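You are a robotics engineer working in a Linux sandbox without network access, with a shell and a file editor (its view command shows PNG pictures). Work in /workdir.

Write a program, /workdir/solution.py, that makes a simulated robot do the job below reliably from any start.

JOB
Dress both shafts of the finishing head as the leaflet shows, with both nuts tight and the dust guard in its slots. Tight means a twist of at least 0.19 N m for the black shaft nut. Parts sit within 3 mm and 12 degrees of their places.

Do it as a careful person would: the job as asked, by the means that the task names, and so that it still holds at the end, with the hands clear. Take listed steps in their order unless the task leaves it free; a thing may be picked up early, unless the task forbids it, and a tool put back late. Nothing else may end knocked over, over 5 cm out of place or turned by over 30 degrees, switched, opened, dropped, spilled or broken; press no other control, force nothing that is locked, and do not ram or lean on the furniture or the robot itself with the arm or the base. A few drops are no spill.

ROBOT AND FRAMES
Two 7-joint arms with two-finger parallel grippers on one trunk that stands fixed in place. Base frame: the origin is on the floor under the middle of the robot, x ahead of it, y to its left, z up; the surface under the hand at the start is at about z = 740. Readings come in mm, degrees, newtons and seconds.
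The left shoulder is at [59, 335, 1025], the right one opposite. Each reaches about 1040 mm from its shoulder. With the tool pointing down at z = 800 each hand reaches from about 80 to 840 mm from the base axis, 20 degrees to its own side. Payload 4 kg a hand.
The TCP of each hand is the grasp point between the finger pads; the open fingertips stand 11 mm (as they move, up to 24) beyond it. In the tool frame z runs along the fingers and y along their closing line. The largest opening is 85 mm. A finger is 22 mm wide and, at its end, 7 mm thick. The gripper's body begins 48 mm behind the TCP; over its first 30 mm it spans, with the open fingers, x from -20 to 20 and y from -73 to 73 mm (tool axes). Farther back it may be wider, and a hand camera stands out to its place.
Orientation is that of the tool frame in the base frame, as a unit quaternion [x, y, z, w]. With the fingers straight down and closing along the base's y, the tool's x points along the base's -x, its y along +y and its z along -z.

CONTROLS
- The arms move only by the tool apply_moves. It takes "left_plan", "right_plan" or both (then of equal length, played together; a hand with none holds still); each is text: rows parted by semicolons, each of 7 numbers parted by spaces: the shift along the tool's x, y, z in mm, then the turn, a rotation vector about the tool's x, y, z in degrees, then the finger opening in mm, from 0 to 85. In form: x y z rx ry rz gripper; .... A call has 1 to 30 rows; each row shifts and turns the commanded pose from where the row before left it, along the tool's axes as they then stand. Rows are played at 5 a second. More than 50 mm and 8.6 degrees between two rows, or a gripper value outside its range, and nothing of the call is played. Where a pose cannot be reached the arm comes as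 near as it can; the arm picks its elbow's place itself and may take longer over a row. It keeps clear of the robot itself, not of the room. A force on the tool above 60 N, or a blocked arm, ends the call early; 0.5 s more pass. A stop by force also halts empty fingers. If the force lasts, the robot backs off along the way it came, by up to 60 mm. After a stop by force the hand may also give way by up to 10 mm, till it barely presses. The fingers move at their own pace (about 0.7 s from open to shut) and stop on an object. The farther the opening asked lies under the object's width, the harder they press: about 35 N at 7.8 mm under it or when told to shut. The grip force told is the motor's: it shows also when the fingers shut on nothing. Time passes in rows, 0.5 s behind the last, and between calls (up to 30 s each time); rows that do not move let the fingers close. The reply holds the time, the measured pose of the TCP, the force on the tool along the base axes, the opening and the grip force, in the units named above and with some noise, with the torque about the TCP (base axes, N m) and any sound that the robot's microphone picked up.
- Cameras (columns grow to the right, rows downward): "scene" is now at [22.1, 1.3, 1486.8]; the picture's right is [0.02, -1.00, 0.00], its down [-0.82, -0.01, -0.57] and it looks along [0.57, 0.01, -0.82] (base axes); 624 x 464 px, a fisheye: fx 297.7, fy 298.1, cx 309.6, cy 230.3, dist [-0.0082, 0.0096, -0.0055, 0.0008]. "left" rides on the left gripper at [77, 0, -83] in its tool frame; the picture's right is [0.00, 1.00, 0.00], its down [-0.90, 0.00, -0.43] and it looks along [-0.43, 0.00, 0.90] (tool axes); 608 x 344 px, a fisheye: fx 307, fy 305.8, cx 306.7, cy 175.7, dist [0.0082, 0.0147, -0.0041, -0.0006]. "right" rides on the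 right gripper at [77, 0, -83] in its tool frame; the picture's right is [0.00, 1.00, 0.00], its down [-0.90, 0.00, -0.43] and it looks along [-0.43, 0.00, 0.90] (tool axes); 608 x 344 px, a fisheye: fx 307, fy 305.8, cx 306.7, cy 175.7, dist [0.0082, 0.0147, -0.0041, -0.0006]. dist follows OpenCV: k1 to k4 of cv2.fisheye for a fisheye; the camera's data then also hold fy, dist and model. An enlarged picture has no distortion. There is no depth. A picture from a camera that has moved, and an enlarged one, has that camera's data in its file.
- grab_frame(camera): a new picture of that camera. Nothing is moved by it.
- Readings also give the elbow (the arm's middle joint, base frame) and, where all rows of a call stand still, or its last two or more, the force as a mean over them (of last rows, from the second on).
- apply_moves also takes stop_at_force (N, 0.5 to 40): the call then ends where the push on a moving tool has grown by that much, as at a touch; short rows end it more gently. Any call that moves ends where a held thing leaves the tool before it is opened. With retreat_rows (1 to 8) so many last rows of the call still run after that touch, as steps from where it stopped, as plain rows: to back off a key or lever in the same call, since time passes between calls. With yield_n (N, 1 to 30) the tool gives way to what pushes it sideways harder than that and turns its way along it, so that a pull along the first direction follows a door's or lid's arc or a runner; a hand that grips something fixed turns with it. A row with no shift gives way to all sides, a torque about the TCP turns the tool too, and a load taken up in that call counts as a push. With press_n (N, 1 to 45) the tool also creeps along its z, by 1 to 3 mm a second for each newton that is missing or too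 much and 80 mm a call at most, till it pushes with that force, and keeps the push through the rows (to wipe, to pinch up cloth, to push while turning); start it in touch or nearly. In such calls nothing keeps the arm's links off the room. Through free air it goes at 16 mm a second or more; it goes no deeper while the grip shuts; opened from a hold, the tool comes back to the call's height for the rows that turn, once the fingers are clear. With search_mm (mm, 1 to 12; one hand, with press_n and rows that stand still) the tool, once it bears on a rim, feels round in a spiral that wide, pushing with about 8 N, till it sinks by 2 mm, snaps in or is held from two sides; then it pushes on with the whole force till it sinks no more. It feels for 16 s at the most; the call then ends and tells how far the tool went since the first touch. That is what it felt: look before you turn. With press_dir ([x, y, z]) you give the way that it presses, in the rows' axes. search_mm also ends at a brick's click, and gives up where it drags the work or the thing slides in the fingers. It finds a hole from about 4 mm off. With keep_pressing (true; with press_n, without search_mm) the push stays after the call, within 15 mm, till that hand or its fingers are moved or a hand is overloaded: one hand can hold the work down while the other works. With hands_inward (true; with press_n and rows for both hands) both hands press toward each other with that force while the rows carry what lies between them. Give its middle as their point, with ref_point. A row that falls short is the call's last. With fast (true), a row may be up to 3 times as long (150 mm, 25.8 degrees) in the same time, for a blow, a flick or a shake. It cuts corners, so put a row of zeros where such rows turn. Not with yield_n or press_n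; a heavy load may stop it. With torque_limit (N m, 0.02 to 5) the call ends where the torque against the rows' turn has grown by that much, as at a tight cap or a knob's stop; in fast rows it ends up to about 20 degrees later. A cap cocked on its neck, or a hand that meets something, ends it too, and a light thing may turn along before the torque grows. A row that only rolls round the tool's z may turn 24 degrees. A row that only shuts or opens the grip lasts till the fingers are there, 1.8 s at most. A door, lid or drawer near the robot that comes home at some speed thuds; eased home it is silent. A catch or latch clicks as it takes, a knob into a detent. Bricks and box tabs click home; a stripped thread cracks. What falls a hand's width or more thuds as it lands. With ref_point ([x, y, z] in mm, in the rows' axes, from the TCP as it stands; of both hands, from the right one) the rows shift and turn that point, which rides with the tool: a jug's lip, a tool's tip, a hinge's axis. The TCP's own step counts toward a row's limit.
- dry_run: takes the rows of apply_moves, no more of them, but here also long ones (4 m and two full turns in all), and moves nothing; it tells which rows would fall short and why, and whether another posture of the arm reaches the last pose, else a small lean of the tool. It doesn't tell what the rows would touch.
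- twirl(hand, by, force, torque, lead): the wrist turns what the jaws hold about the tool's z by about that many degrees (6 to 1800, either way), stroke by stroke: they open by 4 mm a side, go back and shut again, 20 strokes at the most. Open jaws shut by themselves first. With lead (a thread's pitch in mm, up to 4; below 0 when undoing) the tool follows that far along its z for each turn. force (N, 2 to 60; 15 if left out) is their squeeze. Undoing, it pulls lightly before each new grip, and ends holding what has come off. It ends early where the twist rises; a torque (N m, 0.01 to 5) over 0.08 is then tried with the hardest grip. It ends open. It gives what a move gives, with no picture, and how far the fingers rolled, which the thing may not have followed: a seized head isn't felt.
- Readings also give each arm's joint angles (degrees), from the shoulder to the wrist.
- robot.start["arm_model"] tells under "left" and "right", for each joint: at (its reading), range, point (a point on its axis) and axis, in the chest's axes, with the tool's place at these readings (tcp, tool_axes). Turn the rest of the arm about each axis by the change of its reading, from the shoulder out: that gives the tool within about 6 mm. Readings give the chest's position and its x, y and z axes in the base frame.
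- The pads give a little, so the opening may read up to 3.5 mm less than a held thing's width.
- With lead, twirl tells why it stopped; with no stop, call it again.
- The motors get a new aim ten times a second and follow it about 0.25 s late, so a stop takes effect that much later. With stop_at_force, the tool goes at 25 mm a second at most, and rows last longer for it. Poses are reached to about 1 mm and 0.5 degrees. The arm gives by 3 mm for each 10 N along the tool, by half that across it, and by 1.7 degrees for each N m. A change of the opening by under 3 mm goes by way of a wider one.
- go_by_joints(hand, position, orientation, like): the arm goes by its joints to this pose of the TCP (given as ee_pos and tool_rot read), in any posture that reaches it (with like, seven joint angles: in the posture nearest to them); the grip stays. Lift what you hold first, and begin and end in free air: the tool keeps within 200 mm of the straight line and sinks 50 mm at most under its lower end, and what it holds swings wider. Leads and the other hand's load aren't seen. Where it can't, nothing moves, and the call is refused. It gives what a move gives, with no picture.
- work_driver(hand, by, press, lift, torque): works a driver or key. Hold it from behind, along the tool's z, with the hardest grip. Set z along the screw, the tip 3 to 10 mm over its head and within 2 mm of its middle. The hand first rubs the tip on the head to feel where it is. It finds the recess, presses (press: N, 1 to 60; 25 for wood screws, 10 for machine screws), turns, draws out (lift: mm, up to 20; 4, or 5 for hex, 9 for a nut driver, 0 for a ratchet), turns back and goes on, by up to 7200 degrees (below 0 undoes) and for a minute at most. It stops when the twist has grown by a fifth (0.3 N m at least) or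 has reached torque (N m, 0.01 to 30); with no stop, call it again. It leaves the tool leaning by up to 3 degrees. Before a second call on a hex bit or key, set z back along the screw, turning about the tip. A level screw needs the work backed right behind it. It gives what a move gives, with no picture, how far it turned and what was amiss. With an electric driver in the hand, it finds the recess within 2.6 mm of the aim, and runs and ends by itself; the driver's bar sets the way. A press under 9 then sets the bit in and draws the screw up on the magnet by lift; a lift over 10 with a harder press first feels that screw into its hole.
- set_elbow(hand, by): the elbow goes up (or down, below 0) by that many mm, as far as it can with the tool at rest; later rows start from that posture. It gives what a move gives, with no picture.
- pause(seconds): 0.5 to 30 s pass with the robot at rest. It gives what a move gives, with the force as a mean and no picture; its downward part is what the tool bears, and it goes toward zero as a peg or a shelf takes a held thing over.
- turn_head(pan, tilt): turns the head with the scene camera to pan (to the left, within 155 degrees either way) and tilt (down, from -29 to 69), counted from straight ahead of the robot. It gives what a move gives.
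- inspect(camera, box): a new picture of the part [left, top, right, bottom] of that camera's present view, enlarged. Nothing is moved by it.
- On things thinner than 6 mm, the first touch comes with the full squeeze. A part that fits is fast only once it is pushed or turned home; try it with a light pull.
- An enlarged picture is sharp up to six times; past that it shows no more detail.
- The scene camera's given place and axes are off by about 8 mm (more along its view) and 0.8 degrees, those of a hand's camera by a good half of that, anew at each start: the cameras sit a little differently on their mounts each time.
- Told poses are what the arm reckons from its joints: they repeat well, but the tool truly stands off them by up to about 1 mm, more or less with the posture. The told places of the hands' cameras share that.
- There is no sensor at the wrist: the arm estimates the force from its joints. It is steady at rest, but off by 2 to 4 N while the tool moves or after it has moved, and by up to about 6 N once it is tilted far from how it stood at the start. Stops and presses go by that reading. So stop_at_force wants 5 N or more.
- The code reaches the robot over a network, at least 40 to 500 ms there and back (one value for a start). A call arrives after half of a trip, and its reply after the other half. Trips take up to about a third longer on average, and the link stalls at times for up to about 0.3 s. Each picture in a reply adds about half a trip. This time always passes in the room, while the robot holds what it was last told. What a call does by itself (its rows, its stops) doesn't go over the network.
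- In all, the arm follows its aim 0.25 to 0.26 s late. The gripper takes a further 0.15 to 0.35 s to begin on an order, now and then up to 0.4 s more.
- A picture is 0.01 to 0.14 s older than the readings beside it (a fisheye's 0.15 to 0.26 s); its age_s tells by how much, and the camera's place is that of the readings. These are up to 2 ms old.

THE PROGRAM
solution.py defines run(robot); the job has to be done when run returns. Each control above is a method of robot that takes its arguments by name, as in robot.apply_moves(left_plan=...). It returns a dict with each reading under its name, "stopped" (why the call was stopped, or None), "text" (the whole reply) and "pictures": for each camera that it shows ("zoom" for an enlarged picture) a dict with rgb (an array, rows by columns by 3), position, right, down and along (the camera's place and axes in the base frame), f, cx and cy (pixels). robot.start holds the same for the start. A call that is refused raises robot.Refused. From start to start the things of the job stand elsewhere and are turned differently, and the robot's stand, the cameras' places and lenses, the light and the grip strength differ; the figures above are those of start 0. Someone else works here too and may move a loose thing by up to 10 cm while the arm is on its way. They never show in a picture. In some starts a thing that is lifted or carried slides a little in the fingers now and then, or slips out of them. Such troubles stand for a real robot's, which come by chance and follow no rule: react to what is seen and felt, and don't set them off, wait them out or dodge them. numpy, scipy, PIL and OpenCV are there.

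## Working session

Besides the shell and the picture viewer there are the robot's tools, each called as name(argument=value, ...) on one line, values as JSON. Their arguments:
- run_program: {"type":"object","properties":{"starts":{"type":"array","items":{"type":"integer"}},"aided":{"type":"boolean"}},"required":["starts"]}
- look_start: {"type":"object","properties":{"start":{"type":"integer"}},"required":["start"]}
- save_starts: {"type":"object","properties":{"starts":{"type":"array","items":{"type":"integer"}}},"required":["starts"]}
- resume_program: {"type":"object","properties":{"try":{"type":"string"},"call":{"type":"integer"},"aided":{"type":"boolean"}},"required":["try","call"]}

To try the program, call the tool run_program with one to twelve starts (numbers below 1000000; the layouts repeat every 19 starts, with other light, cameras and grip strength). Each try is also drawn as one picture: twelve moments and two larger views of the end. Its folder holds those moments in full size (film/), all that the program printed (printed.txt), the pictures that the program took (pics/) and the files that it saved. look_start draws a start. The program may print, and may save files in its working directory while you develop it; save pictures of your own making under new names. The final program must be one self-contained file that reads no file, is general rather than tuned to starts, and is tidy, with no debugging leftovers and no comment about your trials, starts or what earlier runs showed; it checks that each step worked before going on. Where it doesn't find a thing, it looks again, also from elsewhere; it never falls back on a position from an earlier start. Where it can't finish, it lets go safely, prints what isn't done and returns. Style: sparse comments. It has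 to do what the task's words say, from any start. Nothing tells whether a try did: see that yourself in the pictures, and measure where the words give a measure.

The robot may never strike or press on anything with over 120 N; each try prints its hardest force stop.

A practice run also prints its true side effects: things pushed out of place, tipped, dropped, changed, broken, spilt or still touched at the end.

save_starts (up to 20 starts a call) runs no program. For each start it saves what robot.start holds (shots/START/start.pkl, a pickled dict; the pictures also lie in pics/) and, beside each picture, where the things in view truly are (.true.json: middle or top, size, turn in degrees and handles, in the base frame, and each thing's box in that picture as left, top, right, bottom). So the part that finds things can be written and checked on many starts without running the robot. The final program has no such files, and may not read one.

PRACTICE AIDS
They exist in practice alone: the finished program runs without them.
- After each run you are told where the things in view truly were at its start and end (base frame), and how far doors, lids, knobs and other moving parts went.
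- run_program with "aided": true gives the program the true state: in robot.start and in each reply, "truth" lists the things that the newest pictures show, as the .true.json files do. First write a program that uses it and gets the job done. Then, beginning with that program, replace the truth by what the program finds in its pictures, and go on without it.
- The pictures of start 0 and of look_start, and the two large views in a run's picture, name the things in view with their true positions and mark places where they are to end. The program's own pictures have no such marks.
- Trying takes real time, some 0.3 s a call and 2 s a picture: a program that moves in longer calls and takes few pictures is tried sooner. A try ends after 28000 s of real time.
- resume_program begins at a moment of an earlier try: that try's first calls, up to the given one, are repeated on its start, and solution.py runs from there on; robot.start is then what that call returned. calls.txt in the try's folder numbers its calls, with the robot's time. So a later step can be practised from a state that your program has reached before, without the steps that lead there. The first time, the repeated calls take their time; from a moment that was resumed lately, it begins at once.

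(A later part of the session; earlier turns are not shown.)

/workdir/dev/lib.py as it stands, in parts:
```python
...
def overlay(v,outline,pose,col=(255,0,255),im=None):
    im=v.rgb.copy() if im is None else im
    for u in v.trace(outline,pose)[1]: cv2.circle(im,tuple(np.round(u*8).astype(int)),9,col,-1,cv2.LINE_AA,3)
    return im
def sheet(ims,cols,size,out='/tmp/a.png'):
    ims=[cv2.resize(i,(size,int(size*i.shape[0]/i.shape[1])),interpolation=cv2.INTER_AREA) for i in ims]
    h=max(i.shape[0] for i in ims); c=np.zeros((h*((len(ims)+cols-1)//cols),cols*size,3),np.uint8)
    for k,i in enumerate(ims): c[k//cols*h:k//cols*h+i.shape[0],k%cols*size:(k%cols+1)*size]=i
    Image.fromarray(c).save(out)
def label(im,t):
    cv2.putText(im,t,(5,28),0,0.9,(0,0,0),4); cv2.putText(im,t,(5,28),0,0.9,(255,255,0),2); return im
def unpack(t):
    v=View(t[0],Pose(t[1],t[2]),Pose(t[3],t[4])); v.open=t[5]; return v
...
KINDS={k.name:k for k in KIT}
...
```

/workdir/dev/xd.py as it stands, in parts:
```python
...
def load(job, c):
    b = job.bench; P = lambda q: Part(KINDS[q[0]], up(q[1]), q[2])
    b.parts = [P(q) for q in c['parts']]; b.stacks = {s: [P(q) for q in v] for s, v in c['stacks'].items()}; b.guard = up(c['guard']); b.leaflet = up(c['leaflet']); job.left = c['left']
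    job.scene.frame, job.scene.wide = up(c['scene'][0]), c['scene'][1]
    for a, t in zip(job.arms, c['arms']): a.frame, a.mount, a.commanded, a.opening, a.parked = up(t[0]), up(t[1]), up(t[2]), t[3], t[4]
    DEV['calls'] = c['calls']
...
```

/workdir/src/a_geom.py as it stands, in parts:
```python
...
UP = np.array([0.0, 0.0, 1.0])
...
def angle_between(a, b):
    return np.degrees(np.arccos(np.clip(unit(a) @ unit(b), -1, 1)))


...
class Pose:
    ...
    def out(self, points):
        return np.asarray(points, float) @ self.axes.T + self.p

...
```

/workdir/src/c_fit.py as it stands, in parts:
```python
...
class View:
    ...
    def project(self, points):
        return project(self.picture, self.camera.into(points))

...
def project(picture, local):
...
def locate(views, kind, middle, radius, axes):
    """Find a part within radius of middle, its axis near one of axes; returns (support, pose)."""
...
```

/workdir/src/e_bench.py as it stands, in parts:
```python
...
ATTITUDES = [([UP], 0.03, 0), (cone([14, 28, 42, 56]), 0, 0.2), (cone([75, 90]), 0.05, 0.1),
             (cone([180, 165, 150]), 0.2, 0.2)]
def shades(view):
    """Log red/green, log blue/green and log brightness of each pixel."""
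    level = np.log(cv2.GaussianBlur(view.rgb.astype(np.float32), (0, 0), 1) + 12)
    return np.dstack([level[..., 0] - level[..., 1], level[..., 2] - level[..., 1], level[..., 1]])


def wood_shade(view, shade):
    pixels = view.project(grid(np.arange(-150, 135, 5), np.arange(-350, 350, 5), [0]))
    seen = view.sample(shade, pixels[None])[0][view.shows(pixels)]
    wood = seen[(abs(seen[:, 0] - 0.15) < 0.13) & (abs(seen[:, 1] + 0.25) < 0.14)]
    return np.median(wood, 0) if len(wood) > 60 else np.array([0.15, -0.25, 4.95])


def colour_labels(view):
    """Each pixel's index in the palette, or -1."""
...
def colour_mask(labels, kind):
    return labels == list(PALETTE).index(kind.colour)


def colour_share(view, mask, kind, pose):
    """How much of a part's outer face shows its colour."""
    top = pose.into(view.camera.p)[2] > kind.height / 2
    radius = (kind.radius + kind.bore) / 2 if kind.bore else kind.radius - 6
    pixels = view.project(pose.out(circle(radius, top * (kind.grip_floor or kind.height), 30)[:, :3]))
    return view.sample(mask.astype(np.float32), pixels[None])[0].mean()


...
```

run_program(starts=[2,7], aided=true)

```text
start 2: the program ran to its end; ended at 766 s after 377 calls; force stops 0; side effects: none; picture: runs/016_start2/film.png
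truly, at the start (base frame, mm): steel flange middle [423.0, 64.0, 744.0], turned -41.0 degrees; red scouring drum middle [686.0, 303.0, 770.0], turned 103.0 degrees; orange spacer middle [515.0, -92.0, 760.0], turned 93.0 degrees; blue scouring drum middle [426.0, 251.0, 756.0], turned -13.0 degrees; orange spacer middle [632.0, -418.0, 746.0], turned -13.0 degrees; brass edge burnisher middle [603.0, 305.0, 763.0], turned 75.0 degrees; steel flange middle [508.0, 108.0, 758.0], turned -73.0 degrees; steel flange middle [524.0, 199.0, 758.0], turned -24.0 degrees; black bristle wheel middle [769.0, -320.0, 767.0], turned 76.0 degrees; orange spacer middle [589.0, -232.0, 760.0], turned 162.0 degrees; white cloth mop middle [510.0, -359.0, 769.0], turned -57.0 degrees; orange spacer middle [737.0, -195.0, 760.0], turned -70.0 degrees; green felt wheel middle [463.0, -197.0, 768.0], turned 176.0 degrees; steel flange middle [516.0, 10.0, 758.0], turned -135.0 degrees; yellow dust guard middle [722.0, -30.0, 806.0], turned -90.0 degrees; black shaft nut middle [442.0, -108.0, 752.0], turned -99.0 degrees
truly, at the end (base frame, mm): steel flange middle [423.0, 64.0, 744.0], turned -41.0 degrees; red scouring drum middle [615.0, 38.0, 819.0], turned 87.0 degrees; orange spacer middle [615.0, 38.0, 885.0], turned 124.0 degrees; blue scouring drum middle [615.0, 39.0, 863.0], turned 0.0 degrees; orange spacer middle [632.0, -418.0, 746.0], turned -13.0 degrees; brass edge burnisher middle [603.0, 305.0, 763.0], turned 75.0 degrees; steel flange middle [615.0, 38.0, 798.0], turned -94.0 degrees; steel flange middle [524.0, 199.0, 758.0], turned -24.0 degrees; black bristle wheel middle [615.0, -98.0, 819.0], turned 91.0 degrees; orange spacer middle [615.0, -98.0,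 841.0], turned 161.0 degrees; white cloth mop middle [616.0, -97.0, 862.0], turned -90.0 degrees; orange spacer middle [615.0, 38.0, 841.0], turned -39.0 degrees; green felt wheel middle [463.0, -197.0, 768.0], turned 176.0 degrees; steel flange middle [615.0, -97.0, 798.0], turned -175.0 degrees; yellow dust guard middle [722.0, -30.0, 806.0], turned -90.0 degrees; black shaft nut middle [442.0, -108.0, 752.0], turned -100.0 degrees
[232 432s cpu44 p51] TROUBLE the right arm finds no clear way
[308 578s cpu59 p63] TROUBLE the orange spacer cannot be gripped where it lies
[314 595s cpu69 p65] TROUBLE the orange spacer cannot be gripped where it lies
[320 612s cpu78 p67] TROUBLE the orange spacer cannot be gripped where it lies
[326 628s cpu87 p69] TROUBLE the orange spacer cannot be gripped where it lies
[332 644s cpu96 p71] TROUBLE the orange spacer cannot be gripped where it lies
[338 660s cpu104 p73] TROUBLE the orange spacer cannot be gripped where it lies
[344 676s cpu113 p75] TROUBLE the orange spacer cannot be gripped where it lies
[350 692s cpu121 p77] TROUBLE the orange spacer cannot be gripped where it lies
[356 707s cpu128 p79] TROUBLE the orange spacer cannot be gripped where it lies
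[362 722s cpu136 p81] TROUBLE the orange spacer cannot be gripped where it lies
[368 738s cpu144 p83] TROUBLE the orange spacer cannot be gripped where it lies
[374 754s cpu153 p85] TROUBLE the orange spacer cannot be gripped where it lies
Stopped because the orange spacer cannot be gripped where it lies.
Not done: the orange spacer on the right shaft; the brass edge burnisher on the left shaft; the green felt wheel on the right shaft; the steel flange on the left shaft; the steel flange on the right shaft; the black shaft nut on the left shaft; the black shaft nut on the right shaft; the dust guard in its slots.
[377 766s cpu153 p85] end

start 7: the program ran to its end; ended at 918 s after 447 calls; force stops 0; side effects: none; picture: runs/016_start7/film.png
truly, at the start (base frame, mm): steel flange middle [470.0, 74.0, 758.0], turned 77.0 degrees; red scouring drum middle [642.0, 304.0, 770.0], turned 161.0 degrees; orange spacer middle [551.0, -224.0, 760.0], turned -180.0 degrees; blue scouring drum middle [391.0, 281.0, 766.0], turned 170.0 degrees; orange spacer middle [369.0, -150.0, 746.0], turned 152.0 degrees; brass edge burnisher middle [555.0, 306.0, 763.0], turned 25.0 degrees; steel flange middle [493.0, 169.0, 758.0], turned 66.0 degrees; steel flange middle [387.0, 156.0, 752.0], turned 173.0 degrees; black bristle wheel middle [639.0, -343.0, 770.0], turned 179.0 degrees; orange spacer middle [522.0, -397.0, 756.0], turned -20.0 degrees; white cloth mop middle [418.0, -397.0, 768.0], turned -166.0 degrees; orange spacer middle [699.0, -223.0, 760.0], turned -54.0 degrees; green felt wheel middle [460.0, -210.0, 768.0], turned -55.0 degrees; steel flange middle [681.0, 156.0, 758.0], turned -10.0 degrees; yellow dust guard middle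 [672.0, -30.0, 806.0], turned -90.0 degrees; black shaft nut middle [584.0, 193.0, 762.0], turned -122.0 degrees
truly, at the end (base frame, mm): steel flange middle [470.0, 74.0, 758.0], turned 77.0 degrees; red scouring drum middle [565.0, 38.0, 819.0], turned 90.0 degrees; orange spacer middle [564.0, -98.0, 841.0], turned 168.0 degrees; blue scouring drum middle [565.0, 38.0, 863.0], turned 90.0 degrees; orange spacer middle [565.0, 37.0, 885.0], turned 169.0 degrees; brass edge burnisher middle [555.0, 306.0, 763.0], turned 25.0 degrees; steel flange middle [565.0, -97.0, 798.0], turned 58.0 degrees; steel flange middle [387.0, 156.0, 752.0], turned 173.0 degrees; black bristle wheel middle [565.0, -98.0, 819.0], turned -179.0 degrees; orange spacer middle [522.0, -397.0, 756.0], turned -20.0 degrees; white cloth mop middle [565.0, -98.0, 862.0], turned -90.0 degrees; orange spacer middle [565.0, 38.0, 841.0], turned -23.0 degrees; green felt wheel middle [460.0, -210.0, 768.0], turned -55.0 degrees; steel flange middle [566.0, 38.0, 798.0], turned -37.0 degrees; yellow dust guard middle [672.0, -30.0, 806.0], turned -90.0 degrees; black shaft nut middle [584.0, 193.0, 762.0], turned -122.0 degrees
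[84 167s cpu27 p27] TROUBLE the steel flange cannot be gripped where it lies
[260 513s cpu55 p58] TROUBLE the orange spacer is not where it was
[269 534s cpu62 p60] TROUBLE the orange spacer cannot be gripped where it lies
[275 552s cpu74 p62] TROUBLE the orange spacer cannot be gripped where it lies
[311 632s cpu94 p72] TROUBLE the orange spacer is not where it was
[323 657s cpu105 p78] TROUBLE the orange spacer is not where it was
[335 682s cpu115 p84] TROUBLE the orange spacer is not where it was
[347 707s cpu126 p90] TROUBLE the orange spacer is not where it was
[360 735s cpu136 p96] TROUBLE the orange spacer is not where it was
[372 760s cpu147 p102] TROUBLE the orange spacer is not where it was
[384 784s cpu156 p108] TROUBLE the orange spacer is not where it was
[396 808s cpu166 p114] TROUBLE the orange spacer is not where it was
[408 833s cpu174 p120] TROUBLE the orange spacer is not where it was
[421 861s cpu185 p126] TROUBLE the orange spacer is not where it was
[433 887s cpu194 p132] TROUBLE the orange spacer is not where it was
[445 912s cpu204 p138] TROUBLE the orange spacer is not where it was
Stopped because the orange spacer is not where it was.
Not done: the orange spacer on the right shaft; the brass edge burnisher on the left shaft; the green felt wheel on the right shaft; the steel flange on the left shaft; the steel flange on the right shaft; the black shaft nut on the left shaft; the black shaft nut on the right shaft; the dust guard in its slots.
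[447 918s cpu204 p138] end
```

```bash
cd /workdir; grep -v '^\[[^]]*\]     ' runs/016_start2/log.txt | cut -c1-220 | head -75; grep -n -A32 '===== the red' runs/016_start2/log.txt | cut -c1-200 | head -24
```

```text
[12 21s cpu1 p6] guard [106.7  -0.2  -0.4] tilt 0.7 yaw 0
[28 43s cpu3 p12] head [-9.4 -2.8  7.1] tilt 0.0 yaw -0 5 [-4.7  0.8  3.9] [0.85, 0.85, 0.76, 0.85, 0.81]
[46 75s cpu4 p17] head [-8.9 -2.5  7.3] tilt 0.0 yaw -0 5 [-4.4  2.5 -5. ] [0.83, 0.89, 0.82, 0.88, 0.82]
[52 82s cpu15 p21] survey blue[-189  282    2]0.81 red[ 71 333  16]0.86 brass[-12 335   9]0.80 steel[-192   94   -9]0.69 steel[-91 230   5]0.66 steel[-107  138    5]0.70 green[-152 -167   14]0.82 steel[-99  40   5]0.70 d
[52 82s cpu15 p21] ===== the steel flange on the left shaft
[52 82s cpu15 p21] plan steel flange left ('right', '', np.float64(0.5), 'lean 55', array([-107.3,  138.2,    5. ]), array([ 0. , 68. , 41.5]))
[58 106s cpu16 p23] examined steel flange right [-106.9  138.6   -0.3] tilt 0.0 yaw -0 0.68
[58 106s cpu16 p23] plan steel flange left ('right', '', np.float64(0.5), 'lean 55', array([-106.9,  138.6,    4.2]), array([ 0. , 68. , 41.5]))
[68 123s cpu17 p24] held steel flange 0.79 [ 0.  -0.2  0.8] [-0.  -0.2  0. ]
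[75 138s cpu17 p25] seat steel flange 0.65 [-0.4  0.   0.4] 0.2
[75 138s cpu17 p25] ===== the steel flange on the right shaft
[75 138s cpu18 p25] plan steel flange right ('right', '', np.float64(0.5), 'lean 55', array([-99.4,  40.2,   5. ]), array([  0. , -68. ,  41.5]))
[81 146s cpu18 p27] examined steel flange right [-99.1  40.4   1. ] tilt 0.0 yaw 0 0.66
[81 146s cpu19 p27] plan steel flange right ('right', '', np.float64(0.5), 'lean 55', array([-99.1,  40.4,   5.5]), array([  0. , -68. ,  41.5]))
[91 163s cpu19 p28] held steel flange 0.83 [-0.3 -0.4 -0.9] [ 0.  0. -0.]
[99 180s cpu20 p29] seat steel flange 0.72 [-0.1  0.   0.9] 0.1
[99 180s cpu20 p29] ===== the red scouring drum on the left shaft
[99 180s cpu20 p29] plan red scouring drum left ('left', '', np.float64(0.2), 'lean 40', array([ 71.4, 333.3,  16. ]), array([ 0. , 68. , 50.5]))
[107 197s cpu23 p31] examined red scouring drum left [ 71.3 333.1   0.2] tilt 0.2 yaw 13 0.84
[107 197s cpu24 p31] plan red scouring drum left ('left', '', np.float64(0.1), 'lean 40', array([ 71.3, 333.1,  16.2]), array([ 0. , 68. , 50.5]))
[117 213s cpu24 p32] held red scouring drum 0.89 [-0.2 -0.2 -0.3] [-0.3 -0.1  0.1]
[124 229s cpu24 p33] seat red scouring drum 0.79 [-0.  -0.   0.5] 0.0
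[124 229s cpu24 p33] ===== the black bristle wheel on the right shaft
[124 229s cpu24 p33] plan black bristle wheel right ('right', '', np.float64(0.2), 'lean 40', array([ 153.6, -290.7,   13. ]), array([  0. , -68. ,  50.5]))
[133 247s cpu26 p35] examined black bristle wheel right [ 149.8 -290.    -2.1] tilt 13.5 yaw -16 0.84
[133 247s cpu26 p35] plan black bristle wheel right ('right', '', np.float64(0.1), 'lean 40', array([ 153.5, -289.9,   13.4]), array([  0. , -68. ,  50.5]))
[143 265s cpu26 p36] held black bristle wheel 0.83 [-0.   0.2  0.4] [0.7 0.3 0.3]
[150 281s cpu27 p37] seat black bristle wheel 0.77 [0.1 0.  0. ] 0.0
[150 281s cpu27 p37] ===== the orange spacer on the left shaft
[150 281s cpu27 p37] plan orange spacer left ('right', '', np.float64(0.1), 'lean 40', array([ 121.8, -165.4,    6. ]), array([-0. , 68. , 82.5]))
[156 289s cpu29 p39] examined orange spacer right [ 122.  -164.9    0.4] tilt 0.1 yaw 0 0.83
[156 289s cpu29 p39] plan orange spacer left ('right', '', np.float64(0.1), 'lean 40', array([ 122. , -164.9,    6.4]), array([-0. , 68. , 82.5]))
[166 307s cpu29 p40] held orange spacer 0.89 [-0.2 -0.4  0.1] [ 0.2 -0.1  0. ]
[173 320s cpu29 p41] seat orange spacer 0.61 [-0.2 -0.3  0.1] 0.3
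[173 320s cpu29 p41] ===== the orange spacer on the right shaft
[173 320s cpu30 p41] plan orange spacer right ('right', '', np.float64(0.1), 'lean 40', array([ -26.2, -202.3,    6. ]), array([  0. , -68. ,  82.5]))
[179 330s cpu30 p43] examined orange spacer right [ -25.8 -202.     0.3] tilt 0.0 yaw 0 0.80
[179 330s cpu31 p43] plan orange spacer right ('right', '', np.float64(0.1), 'lean 40', array([ -25.8, -202. ,    6.3]), array([  0. , -68. ,  82.5]))
[189 346s cpu31 p44] held orange spacer 0.89 [-0.1 -0.3  0.2] [0.1 0.1 0. ]
[196 362s cpu31 p45] seat orange spacer 0.66 [ 0.2 -0.1 -0. ] 0.3
[196 362s cpu31 p45] ===== the blue scouring drum on the left shaft
[196 362s cpu32 p45] plan blue scouring drum left ('right', '', np.float64(1.4), 'lean 40', array([-188.7,  281.8,    2. ]), array([ 0. , 68. , 94.5]))
[202 376s cpu38 p47] examined blue scouring drum right [-188.7  281.2  -13.5] tilt 0.1 yaw -13 0.83
[202 376s cpu39 p47] plan blue scouring drum left ('right', '', np.float64(1.5), 'lean 40', array([-188.8,  281.2,    2.5]), array([ 0. , 68. , 94.5]))
[212 395s cpu39 p48] held blue scouring drum 0.84 [-0.7 -1.  -0.8] [ 0.6 -0.5  4.4]
[219 409s cpu39 p49] seat blue scouring drum 0.80 [0.2 0.5 0.1] 0.1
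[219 409s cpu39 p49] ===== the white cloth mop on the right shaft
[219 409s cpu39 p49] plan white cloth mop right ('right', '', np.float64(0.7), 'lean 40', array([-105.8, -328.7,   15. ]), array([  0. , -68. ,  94.5]))
[225 419s cpu43 p51] examined white cloth mop right [-105.2 -329.     0. ] tilt 0.8 yaw 34 0.68
[225 419s cpu43 p51] plan white cloth mop right ('right', '', np.float64(0.7), 'lean 40', array([-105. , -329.1,   15. ]), array([  0. , -68. ,  94.5]))
[232 432s cpu44 p51] TROUBLE the right arm finds no clear way
[238 442s cpu44 p51] plan white cloth mop right ('right', '', np.float64(0.1), 'lean 40', array([   0., -200.,   16.]), array([  0. , -68. ,  94.5]))
[244 450s cpu45 p53] examined white cloth mop right [  -0.3 -199.9    0. ] tilt 0.2 yaw -4 0.67
[244 450s cpu45 p53] plan white cloth mop right ('right', '', np.float64(0.1), 'lean 40', array([  -0.3, -199.8,   15. ]), array([  0. , -68. ,  94.5]))
[254 467s cpu45 p54] held white cloth mop 0.75 [-0.6 -0.5  0.4] [-0.8  0.7  3.7]
[260 475s cpu45 p55] held white cloth mop 0.75 [-0.1 -0.1 -0.1] [-0.2  0.1  0. ]
[266 482s cpu45 p56] held white cloth mop 0.74 [-0.2  0.1  0.1] [0.1 0.5 0.2]
[273 498s cpu46 p57] seat white cloth mop 0.72 [-0.  -1.   1.6] 0.3
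[273 498s cpu46 p57] ===== the orange spacer on the left shaft
[273 498s cpu46 p57] plan orange spacer left ('left', '', np.float64(0.1), 'lean 40', array([-99.7, -61.6,   6. ]), array([  0. ,  68. , 126.5]))
[282 526s cpu49 p59] examined orange spacer left [-100.1  -62.1    0.2] tilt 0.0 yaw 0 0.78
[282 526s cpu49 p59] plan orange spacer left ('left', '', np.float64(0.2), 'lean 40', array([-100.1,  -62.1,    6.2]), array([  0. ,  68. , 126.5]))
[292 542s cpu49 p60] held orange spacer 0.91 [-0.  -0.1  0.2] [ 0.  -0.1 -0.1]
[299 554s cpu50 p61] seat orange spacer 0.62 [-0.6  0.1  0.8] 0.2
[299 554s cpu50 p61] ===== the orange spacer on the right shaft
[299 554s cpu54 p61] plan orange spacer right None
[308 578s cpu55 p63] examined orange spacer right [  17.  -388.   -13.5] tilt 0.0 yaw -0 0.81
[308 578s cpu59 p63] plan orange spacer right None
[308 578s cpu59 p63] TROUBLE the orange spacer cannot be gripped where it lies
[308 578s cpu64 p63] plan orange spacer right None
[314 595s cpu65 p65] examined orange spacer right [  17.2 -388.2  -14.2] tilt 0.0 yaw 0 0.83
[314 595s cpu69 p65] plan orange spacer right None
[314 595s cpu69 p65] TROUBLE the orange spacer cannot be gripped where it lies
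[314 595s cpu73 p65] plan orange spacer right None
[320 612s cpu74 p67] examined orange spacer right [  17.2 -388.2  -13.7] tilt 0.0 yaw 0 0.82
63:[99 180s cpu20 p29] ===== the red scouring drum on the left shaft
64-[99 180s cpu20 p29] plan red scouring drum left ('left', '', np.float64(0.2), 'lean 40', array([ 71.4, 333.3,  16. ]), array([ 0. , 68. , 50.5]))
65-[100 185s cpu20 p29]     apply_moves r  [-185.1 -689.7  305.3] F [-0.9 -1.2  0.1] w 85.2 0.0 j [-56  15 -12  92   4  48  -2] 
66-[102 190s cpu20 p29]     apply_moves l  [  0.6 322.7 122.3] F [-0.6  3.4  2.6] w 85.2 0.1 j [ 30  34  28 127   7 -21 -25] 
67-[105 196s cpu23 p30]     apply_moves l  [ 51.5 326.4  94.4] F [-0.9  2.4  0.3] w 85.2 0.1 j [  2  42  -4  86   9  38 -16] 
68-[107 197s cpu23 p31] examined red scouring drum left [ 71.3 333.1   0.2] tilt 0.2 yaw 13 0.84
69-[107 197s cpu24 p31] plan red scouring drum left ('left', '', np.float64(0.1), 'lean 40', array([ 71.3, 333.1,  16.2]), array([ 0. , 68. , 50.5]))
70-[108 200s cpu24 p31]     apply_moves l  [ 67.1 334.2  97.3] F [-2.2  3.4  3.2] w 72.5 0.0 j [ -4  38  -5 110  16  -8  -8] 
71-[110 202s cpu24 p31]     apply_moves l  [ 68.3 333.3  61.7] F [-1.4  2.3  2.1] w 72.5 0.1 j [ -2  43  -3 111  14 -14  -7] 
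72-[111 204s cpu24 p31]     apply_moves l {'stop_at_force': 9} [ 67.5 333.2  32.2] F [-0.8  2.1  3. ] w 72.5 0.1 j [ -1  47  -1 111  14 -18  -7] 
73-[112 206s cpu24 p31]     apply_moves l  [ 67.4 333.4  32.5] F [-3.1  1.9  3. ] w 56.8 38.4 j [ -1  47  -1 111  14 -18  -7] 
74-[113 207s cpu24 p31]     apply_moves l  [ 68.  333.5  62.7] F [-0.7  3.8  1.6] w 56.8 37.8 j [ -2  43  -3 111  14 -14  -7] 
75-[114 209s cpu24 p31]     apply_moves l  [ 67.9 333.7  97.6] F [-0.7  2.8  1.5] w 56.8 38.3 j [ -4  38  -5 110  15  -8  -8] 
76-[115 212s cpu24 p31]     apply_moves l  [ -4.   68.8 235.4] F [-1.7  2.4  3.5] w 56.8 37.8 j [ 40  24  11 102  10  15 -20] 
77-[117 213s cpu24 p32] held red scouring drum 0.89 [-0.2 -0.2 -0.3] [-0.3 -0.1  0.1]
78-[118 215s cpu24 p32]     apply_moves l  [ -3.4  69.9 220.9] F [-2.4  2.8  3.5] w 56.8 37.9 j [ 40  25  12 103  10  13 -20] 
79-[119 221s cpu24 p32]     apply_moves l {'stop_at_force': 12} [-3.7 70.1 82.3] F [-1.4 -1.   2.8] w 56.8 37.8 j [ 42  41  16 111   8 -10 -22] 
80-[120 222s cpu24 p32]     apply_moves l  [-3.8 71.1 82.4] F [-1.5  2.6  3.1] w 72.8 0.1 j [ 43  41  16 111   8  -9 -22] 
81-[121 224s cpu24 p32]     apply_moves l  [ -4.2  70.7 235.1] F [-1.9  3.1  1.7] w 72.8 0.1 j [ 40  24  12 102   9  15 -19] 
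82-[122 228s cpu24 p32]     apply_moves l  [-29.4 207.6 140.4] F [-3.8  2.   1.8] w 85.2 0.0 j [-54 103 -95  95  40  45  66] 
83-[124 229s cpu24 p33] seat red scouring drum 0.79 [-0.  -0.   0.5] 0.0
84-[124 229s cpu24 p33] ===== the black bristle wheel on the right shaft
85-[124 229s cpu24 p33] plan black bristle wheel right ('right', '', np.float64(0.2), 'lean 40', array([ 153.6, -290.7,   13. ]), array([  0. , -68. ,  50.5]))
86-[125 234s cpu25 p33]     apply_moves l  [-184.7  751.6  306.2] F [0.  2.4 3.1] w 85.2 0.1 j [-86  23 -55  91  28  52 -21] 
```

```bash
cd /workdir; grep -v '^\[[^]]*\]     ' runs/016_start7/log.txt | cut -c1-420 | grep -v 'held\|seat\|=====' | head -52; grep -B6 'no clear way' runs/016_start2/log.txt | cut -c1-200
```

```text
[12 21s cpu1 p6] guard [106.7   0.   -0.6] tilt 0.7 yaw 0
[28 46s cpu2 p12] head [ -3.2 -11.7  10.4] tilt 0.0 yaw 0 5 [1.8 0.2 5.7] [0.76, 0.84, 0.89, 0.79, 0.8]
[45 77s cpu4 p17] head [ -3.6 -12.2   9.6] tilt 0.0 yaw 0 5 [ 0.4  0.3 -7.9] [0.81, 0.83, 0.85, 0.8, 0.76]
[52 88s cpu15 p21] survey blue[-173  312   11]0.81 red[ 77 334  16]0.86 brass[-10 337   9]0.78 steel[-178  187   -1]0.71 steel[116 186   5]0.58 steel[-72 200   5]0.67 steel[-95 104   5]0.64 dark[ 19 224   8]0.77 green[-105 -180   14]0.83 dark[-152  -37    8]0.77 orange[ -14 -194    6]0.80 orange[-196 -120   -8]0.80 orange[ 134 -193    6]0.83 dark[  74 -313   16]0.86 cream[-148 -368   13]0.73 orange[ -43 -367    1]0.7
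[52 88s cpu16 p21] plan steel flange left ('left', '', np.float64(0.5), 'lean 55', array([115.8, 186.2,   5. ]), array([ 0. , 68. , 41.5]))
[58 110s cpu17 p23] examined steel flange left [116.4 186.3  -0.1] tilt 0.3 yaw -0 0.70
[58 110s cpu18 p23] plan steel flange left ('left', '', np.float64(0.5), 'lean 55', array([116.4, 186.3,   4.4]), array([ 0. , 68. , 41.5]))
[75 144s cpu19 p25] plan steel flange right ('right', '', np.float64(0.8), 'lean 55', array([-71.9, 199.6,   5. ]), array([  0. , -68. ,  41.5]))
[84 167s cpu22 p27] examined steel flange right [-71.7 199.1  -0.8] tilt 0.0 yaw -0 0.60
[84 167s cpu27 p27] plan steel flange right None
[84 167s cpu27 p27] TROUBLE the steel flange cannot be gripped where it lies
[84 167s cpu27 p27] plan steel flange right ('right', '', np.float64(0.8), 'lean 55', array([-95.1, 104.1,   5. ]), array([  0. , -68. ,  41.5]))
[90 181s cpu28 p29] examined steel flange right [-72.1 199.1   0.2] tilt 0.0 yaw 0 0.61
[90 181s cpu28 p29] plan steel flange right ('right', '', np.float64(0.9), 'lean 55', array([-72.1, 199.1,   4.7]), array([  0. , -68. ,  41.5]))
[108 216s cpu29 p31] plan red scouring drum left ('left', '', np.float64(0.2), 'lean 40', array([ 77.3, 334.5,  16. ]), array([ 0. , 68. , 50.5]))
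[116 235s cpu34 p33] examined red scouring drum left [ 77.2 334.1  -0.5] tilt 0.5 yaw -19 0.81
[116 235s cpu34 p33] plan red scouring drum left ('left', '', np.float64(0.3), 'lean 40', array([ 77.2, 334.2,  15.5]), array([-0. , 68. , 50.5]))
[133 268s cpu35 p35] plan black bristle wheel right ('right', '', np.float64(0.2), 'lean 40', array([  73.7, -313.1,   16. ]), array([  0. , -68. ,  50.5]))
[142 287s cpu37 p37] examined black bristle wheel right [  74.3 -312.8    0.6] tilt 0.3 yaw 0 0.80
[142 287s cpu37 p37] plan black bristle wheel right ('right', '', np.float64(0.2), 'lean 40', array([  74.3, -312.7,   16.6]), array([  0. , -68. ,  50.5]))
[159 322s cpu38 p39] plan orange spacer left ('right', '', np.float64(0.1), 'lean 40', array([ 133.7, -193.1,    6. ]), array([-0. , 68. , 82.5]))
[165 332s cpu40 p41] examined orange spacer right [ 134.1 -192.7    0.4] tilt 0.4 yaw -2 0.75
[165 332s cpu40 p41] plan orange spacer left ('right', '', np.float64(0.1), 'lean 40', array([ 134.1, -192.7,    6.4]), array([-0. , 68. , 82.5]))
[182 364s cpu41 p43] plan orange spacer right ('right', '', np.float64(0.3), 'lean 40', array([ -14.1, -194.1,    6. ]), array([ -0. , -68. ,  82.5]))
[188 377s cpu42 p45] examined orange spacer right [ -13.8 -193.9    0.3] tilt 0.0 yaw 0 0.75
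[188 377s cpu42 p45] plan orange spacer right ('right', '', np.float64(0.3), 'lean 40', array([ -13.8, -193.9,    6.3]), array([ -0. , -68. ,  82.5]))
[205 409s cpu43 p47] plan blue scouring drum left ('right', '', np.float64(2.3), 'lean 40', array([-173.3,  311.7,   11. ]), array([ 0. , 68. , 94.5]))
[211 423s cpu48 p49] examined blue scouring drum right [-168.   310.6   -3.5] tilt 21.6 yaw -9 0.75
[211 423s cpu48 p49] plan blue scouring drum left ('right', '', np.float64(2.2), 'lean 40', array([-173.9,  310.7,   11.4]), array([ 0. , 68. , 94.5]))
[228 456s cpu49 p51] plan white cloth mop right ('right', '', np.float64(1.2), 'lean 40', array([-147.8, -367.8,   13. ]), array([  0. , -68. ,  94.5]))
[234 466s cpu51 p53] examined white cloth mop right [-147.4 -363.3   -1.4] tilt 14.7 yaw 13 0.63
[234 466s cpu52 p53] plan white cloth mop right ('right', '', np.float64(1.5), 'lean 40', array([-147.1, -367.1,   13.1]), array([  0. , -68. ,  94.5]))
[254 504s cpu53 p56] plan orange spacer left ('right', '', np.float64(0.7), 'lean 40', array([ -43.2, -367.3,    1. ]), array([  0. ,  68. , 126.5]))
[260 513s cpu55 p58] TROUBLE the orange spacer is not where it was
[260 513s cpu55 p58] plan orange spacer left ('left', '', np.float64(1.1), 'lean 40', array([-196.1, -120. ,   -8. ]), array([  0. ,  68. , 126.5]))
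[269 534s cpu57 p60] examined orange spacer left [-195.7 -119.8  -15. ] tilt 0.0 yaw -0 0.76
[269 534s cpu62 p60] plan orange spacer left None
[269 534s cpu62 p60] TROUBLE the orange spacer cannot be gripped where it lies
[269 534s cpu67 p60] plan orange spacer left None
[275 552s cpu68 p62] examined orange spacer left [-195.8 -120.   -15. ] tilt 0.0 yaw 0 0.79
[275 552s cpu74 p62] plan orange spacer left None
[275 552s cpu74 p62] TROUBLE the orange spacer cannot be gripped where it lies
[275 552s cpu80 p62] plan orange spacer left None
[281 572s cpu82 p64] examined orange spacer left [-195.7 -120.   -14.7] tilt 0.0 yaw -0 0.80
[281 572s cpu82 p64] plan orange spacer left ('left', '', np.float64(1.1), 'lean 40', array([-195.7, -120. ,   -8.7]), array([  0. ,  68. , 126.5]))
[305 612s cpu92 p70] survey brass[-10 337   9]0.79 steel[-178  187   -1]0.72 steel[-95 104   5]0.64 dark[ 19 224   8]0.78 green[-105 -180   14]0.82 dark[-152  -37    8]0.78 orange[ -43 -367    1]0.74
[305 612s cpu92 p70] plan orange spacer right ('right', '', np.float64(0.7), 'lean 40', array([ -43.3, -367.4,    1. ]), array([  0. , -68. , 124.5]))
[311 632s cpu94 p72] TROUBLE the orange spacer is not where it was
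[317 637s cpu103 p76] survey brass[-10 337   9]0.79 steel[-178  187   -1]0.72 steel[-95 104   5]0.65 dark[ 19 224   8]0.77 green[-105 -180   14]0.82 dark[-152  -37    8]0.78 orange[ -43 -367    1]0.74
[317 637s cpu103 p76] plan orange spacer right ('right', '', np.float64(0.7), 'lean 40', array([ -43.3, -367.4,    1. ]), array([  0. , -68. , 124.5]))
[323 657s cpu105 p78] TROUBLE the orange spacer is not where it was
[329 663s cpu113 p82] survey brass[-10 337   9]0.79 steel[-178  187   -1]0.72 steel[-95 104   5]0.65 dark[ 19 224   8]0.78 green[-105 -180   14]0.82 dark[-152  -37    8]0.79 orange[ -43 -367    1]0.74
[226 424s cpu43 p51]     apply_moves r  [-108.4 -334.5  108.9] F [-1.1 -1.3  0.9] w 46.0 0.0 j [-20  31  13 124 103 -46 -40] 
[228 426s cpu43 p51]     apply_moves r  [-108.7 -333.8   73.8] F [-1.4 -1.5  1.7] w 46.0 0.1 j [-21  36  12 125  96 -45 -31] 
[229 428s cpu43 p51]     apply_moves r {'stop_at_force': 9} [-109.3 -334.    43.4] F [-0.3 -0.8  0.6] w 46.0 0.0 j [-22  41  11 125  90 -44 -24] 
[230 429s cpu43 p51]     apply_moves r  [-108.9 -333.2   43.9] F [-0.8 -0.4  0. ] w 32.0 33.2 j [-22  41  11 125  90 -44 -24] 
[231 430s cpu43 p51]     apply_moves r  [-108.7 -334.    74.2] F [-1.4 -0.4  0. ] w 32.0 33.7 j [-21  36  11 125  96 -45 -31] 
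[232 432s cpu43 p51]     apply_moves r  [-108.8 -333.9  109. ] F [-0.4 -1.3  1.4] w 32.0 33.3 j [-20  31  12 124 103 -46 -40] 
[232 432s cpu44 p51] TROUBLE the right arm finds no clear way
```

```bash
cd /workdir; sed -n '/^\[254 /,/^\[270 /p' runs/016_start2/log.txt | cut -c1-330; sed -n '/^\[244 /,/^\[251 /p' runs/016_start7/log.txt | cut -c1-330; cat >> dev/lib.py <<'E'
def getview(f):
    t,m=pickle.load(open(f,'rb')); return unpack(t),[Pose(*x) if isinstance(x,tuple) else KINDS.get(x,x) if isinstance(x,str) else x for x in m]
def showviews(files,cols=4,size=480):
    ims=[]
    for f in files:
        v,m=getview(f); im=v.rgb.copy(); im[v.open==0]=im[v.open==0]//2+np.array([0,0,60],np.uint8)
        if isinstance(m[0],Kind):
            if m[1]: overlay(v,m[0].outline,m[1],im=im)
        elif m[0]: overlay(v,guard_outline,m[0],im=im)
        ims.append(label(im,f.split('/')[-1][:-4]))
    sheet(ims,cols,size)
E
cat > dev/sv.py <<'E'
exec(open('/workdir/dev/lib.py').read())
fs=[f for a in sys.argv[1:] for f in sorted(glob.glob('/workdir/runs/'+a+'*.pkl'))]
showviews(fs,min(4,len(fs)),480 if len(fs)>2 else 608)
E
python3 dev/sv.py 016_start7/v058 016_start2/v063 016_start2/v054 016_start2/v057 016_start7/v072
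```

```text
[254 467s cpu45 p54] held white cloth mop 0.75 [-0.6 -0.5  0.4] [-0.8  0.7  3.7]
[255 469s cpu45 p54]     apply_moves r  [ -7.  -69.4 241.3] F [-1.3 -0.7  1.8] w 32.0 34.7 j [ -2  25 -37 106  64  24 -66] 
[256 471s cpu45 p54]     apply_moves r {'stop_at_force': 12} [ -7.  -69.4 211.7] F [-1.2 -0.7  1.5] w 32.0 34.3 j [  5  26 -28 110  76  19 -78] stopped in row 9 (right hand): the force on the tool changed by as much as was asked; the commanded pose now lies on the row's line, as far along as the tool got stopped in row 9 (right 
[257 473s cpu45 p54]     apply_moves r  [ -6.3 -70.1 254.5] F [-1.  -0.4  0. ] w 32.0 34.7 j [ -3  24 -38 105  60  25 -61] 
[258 474s cpu45 p54]     apply_moves r  [ -6.3 -70.2 254.1] F [-1.3 -0.6  0.1] w 32.0 34.5 j [ -3  24 -38 105  60  25 -61] 
[260 475s cpu45 p55] held white cloth mop 0.75 [-0.1 -0.1 -0.1] [-0.2  0.1  0. ]
[261 476s cpu45 p55]     apply_moves r  [ -6.5 -69.1 240.9] F [-1.  -0.3  1.2] w 32.0 34.4 j [  0  24 -36 106  63  23 -65] 
[262 478s cpu45 p55]     apply_moves r {'stop_at_force': 12} [ -6.  -70.6 211.2] F [-0.7 -0.7  0.8] w 32.0 34.1 j [  5  26 -28 109  72  18 -75] stopped in row 9 (right hand): the force on the tool changed by as much as was asked; the commanded pose now lies on the row's line, as far along as the tool got stopped in row 9 (right 
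[263 480s cpu45 p55]     apply_moves r  [ -6.  -70.7 256. ] F [-1.7 -1.6  0.7] w 32.0 34.5 j [ -2  23 -37 105  58  25 -60] 
[264 481s cpu45 p55]     apply_moves r  [ -6.2 -70.5 255.5] F [-1.4 -1.1  0.5] w 32.0 34.7 j [ -2  23 -37 105  58  25 -60] 
[266 482s cpu45 p56] held white cloth mop 0.74 [-0.2  0.1  0.1] [0.1 0.5 0.2]
[267 484s cpu45 p56]     apply_moves r  [ -7.  -69.7 240.4] F [-1.2 -0.2  1.1] w 32.0 34.6 j [  2  24 -33 107  64  22 -66] 
[268 489s cpu45 p56]     apply_moves r {'stop_at_force': 12} [ -6.1 -69.6 138.1] F [-4.3 -1.7  3.9] w 32.0 34.4 j [   8   34  -25  114  114   20 -116] 
[269 490s cpu45 p56]     apply_moves r  [ -5.3 -68.6 137.8] F [-1.  -0.9  1.6] w 46.5 0.1 j [   8   34  -25  114  114   20 -116] 
[270 492s cpu45 p56]     apply_moves r  [ -5.3 -69.  255.2] F [-1.1 -0.3  0.9] w 46.5 0.0 j [ -3  24 -40 105  63  26 -64] 
[244 484s cpu52 p54] held white cloth mop 0.73 [-0.1  0.7 -0.3] [ 1.9 -0.1  0.9]
[245 485s cpu52 p54]     apply_moves r  [ -6.5 -66.8 241.5] F [-0.7  0.2 -1.3] w 32.3 22.1 j [  34   19   -7  108 -124  -34   98] 
[246 490s cpu52 p54]     apply_moves r {'stop_at_force': 12} [ -6.  -66.5 138.6] F [-4.1 -0.7 -0.6] w 32.3 22.1 j [ 43  30   6 116 -97 -22  65] 
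[247 492s cpu52 p54]     apply_moves r  [ -5.  -67.5 138.4] F [-1.9 -0.7 -1.1] w 46.3 0.0 j [ 43  30   6 116 -97 -22  65] 
[248 493s cpu52 p54]     apply_moves r  [ -5.  -66.6 255.7] F [-0.4 -0.9 -1.7] w 46.3 0.1 j [  33   18   -8  106 -127  -36  101] 
[249 499s cpu52 p54]     apply_moves r  [ -54.5 -158.9  154.6] F [-5.   0.5 -1.7] w 85.3 0.1 j [-64  78 -66 130  66 -12  27] 
[251 500s cpu52 p55] seat white cloth mop 0.00 None None
```

View /tmp/a.png

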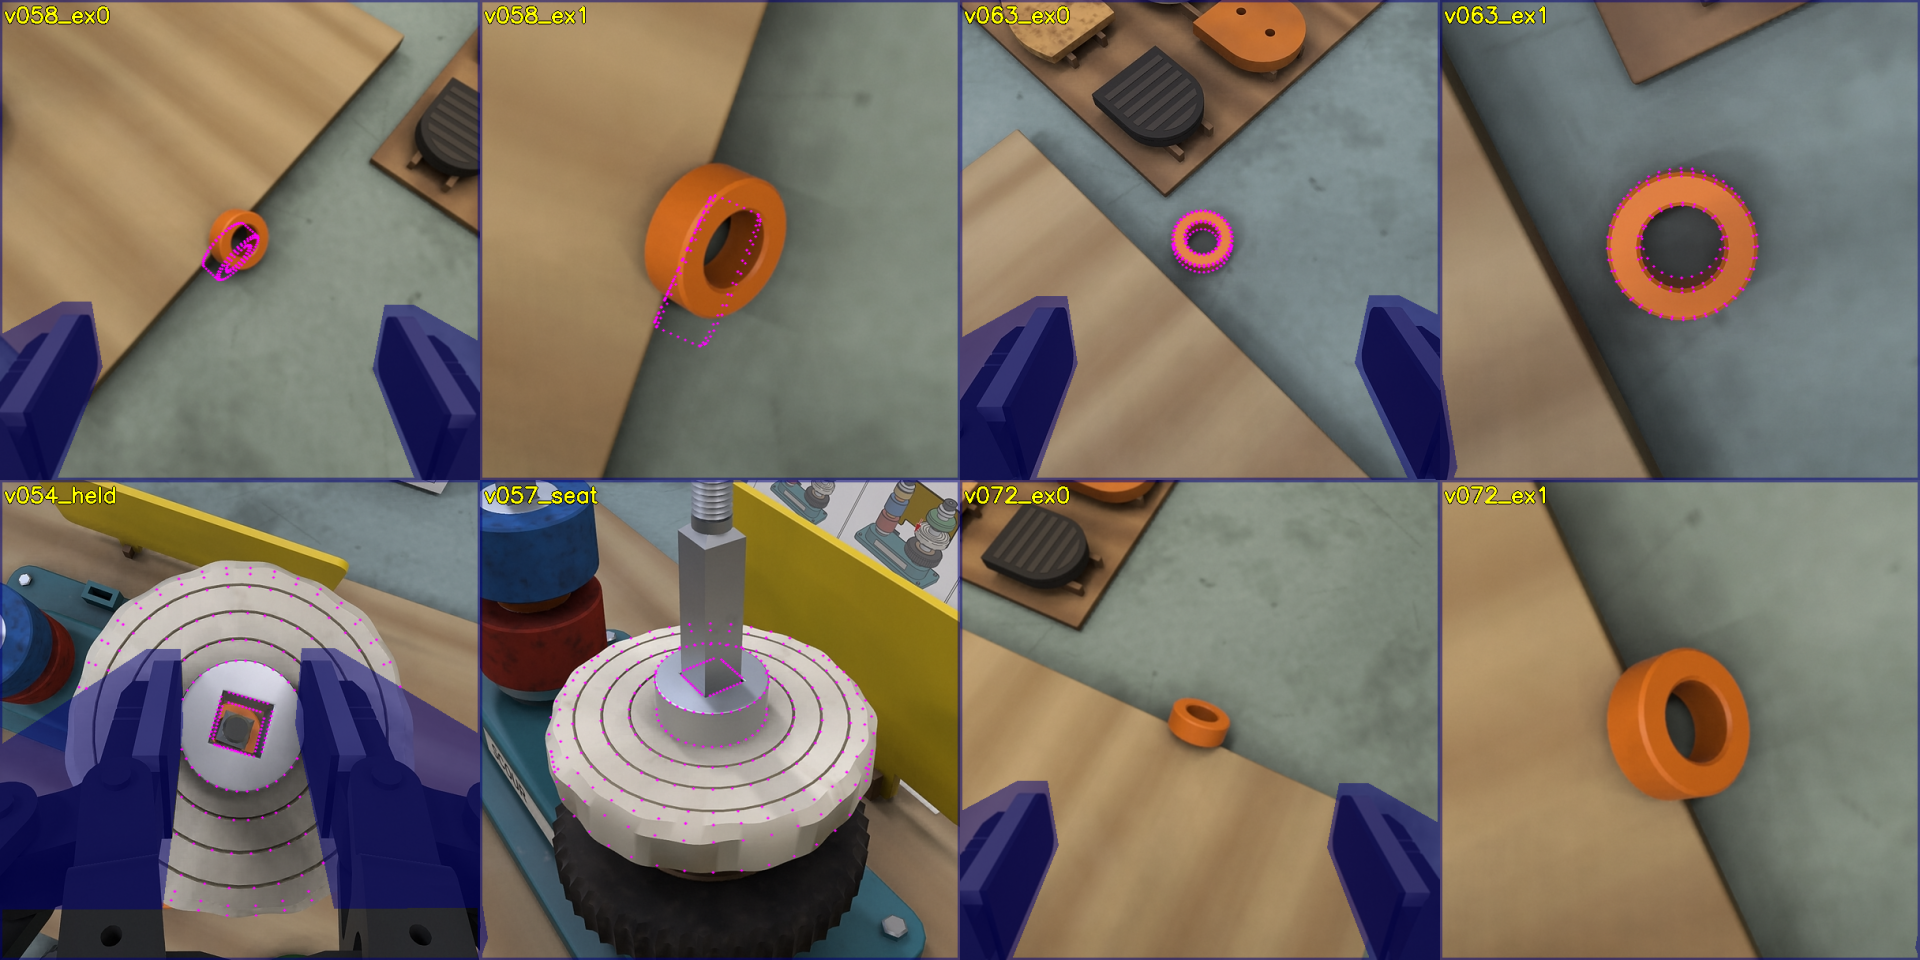

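```bash
cd /workdir; cat > dev/t20.py <<'E'
exec(open('/workdir/dev/lib.py').read())
for n in ('v058','v072'):
    (v0,m),(v1,_)=[getview(glob.glob('/workdir/runs/016_start7/%s_ex%d.pkl'%(n,k))[0]) for k in(0,1)]
    k,mid=m[0],m[2].p; print(mid); vs=[v0,v1]; mask=colour_mask(colour_labels(v1),k)
    for axes,*h in ATTITUDES[:3]:
        f,p=locate(vs,k,mid,22,axes); print(round(f,2),p.out(k.middle),angle_between(p.z,UP),colour_share(v1,mask,k,p))
    sh=shades(v1); u=v1.project(mid).astype(int); w=wood_shade(v1,sh); print(w,[ (sh[u[1]+a,u[0]+b]-w).round(2) for a,b in((0,-60),(-60,0),(50,0),(0,60))], mask.sum())
E
python3 dev/t20.py
```

```text
[ -43.21 -367.33    1.  ]
0.23 [ -42.77 -367.67    5.76] 0.006633710474331066 0.0930013
0.76 [ -43.21 -366.58    2.24] 46.55252123262735 0.0
0.28 [ -50.76 -366.78   -1.02] 92.62881882079006 0.65052086
[ 0.18 -0.31  4.96] [array([ 0.44, -0.67, -0.21], dtype=float32), array([ 0.44, -0.69, -0.18], dtype=float32), array([ 0.49, -0.64, -1.01], dtype=float32), array([ 0.43, -0.5 , -0.29], dtype=float32)] 6549
[ -42.85 -366.72    1.  ]
0.25 [ -42.21 -366.9     5.83] 0.003463043782160987 0.07779948
0.72 [ -43.33 -366.46    2.17] 46.40383940343719 0.0
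0.24 [ -48.09 -358.93   22.65] 92.33925839070153 0.056152344
[ 0.18 -0.31  4.97] [array([ 0.46, -0.79, -0.25], dtype=float32), array([ 0.46, -0.78, -0.3 ], dtype=float32), array([ 0.46, -0.82, -0.3 ], dtype=float32), array([ 0.34, -0.19, -0.2 ], dtype=float32)] 6001
```

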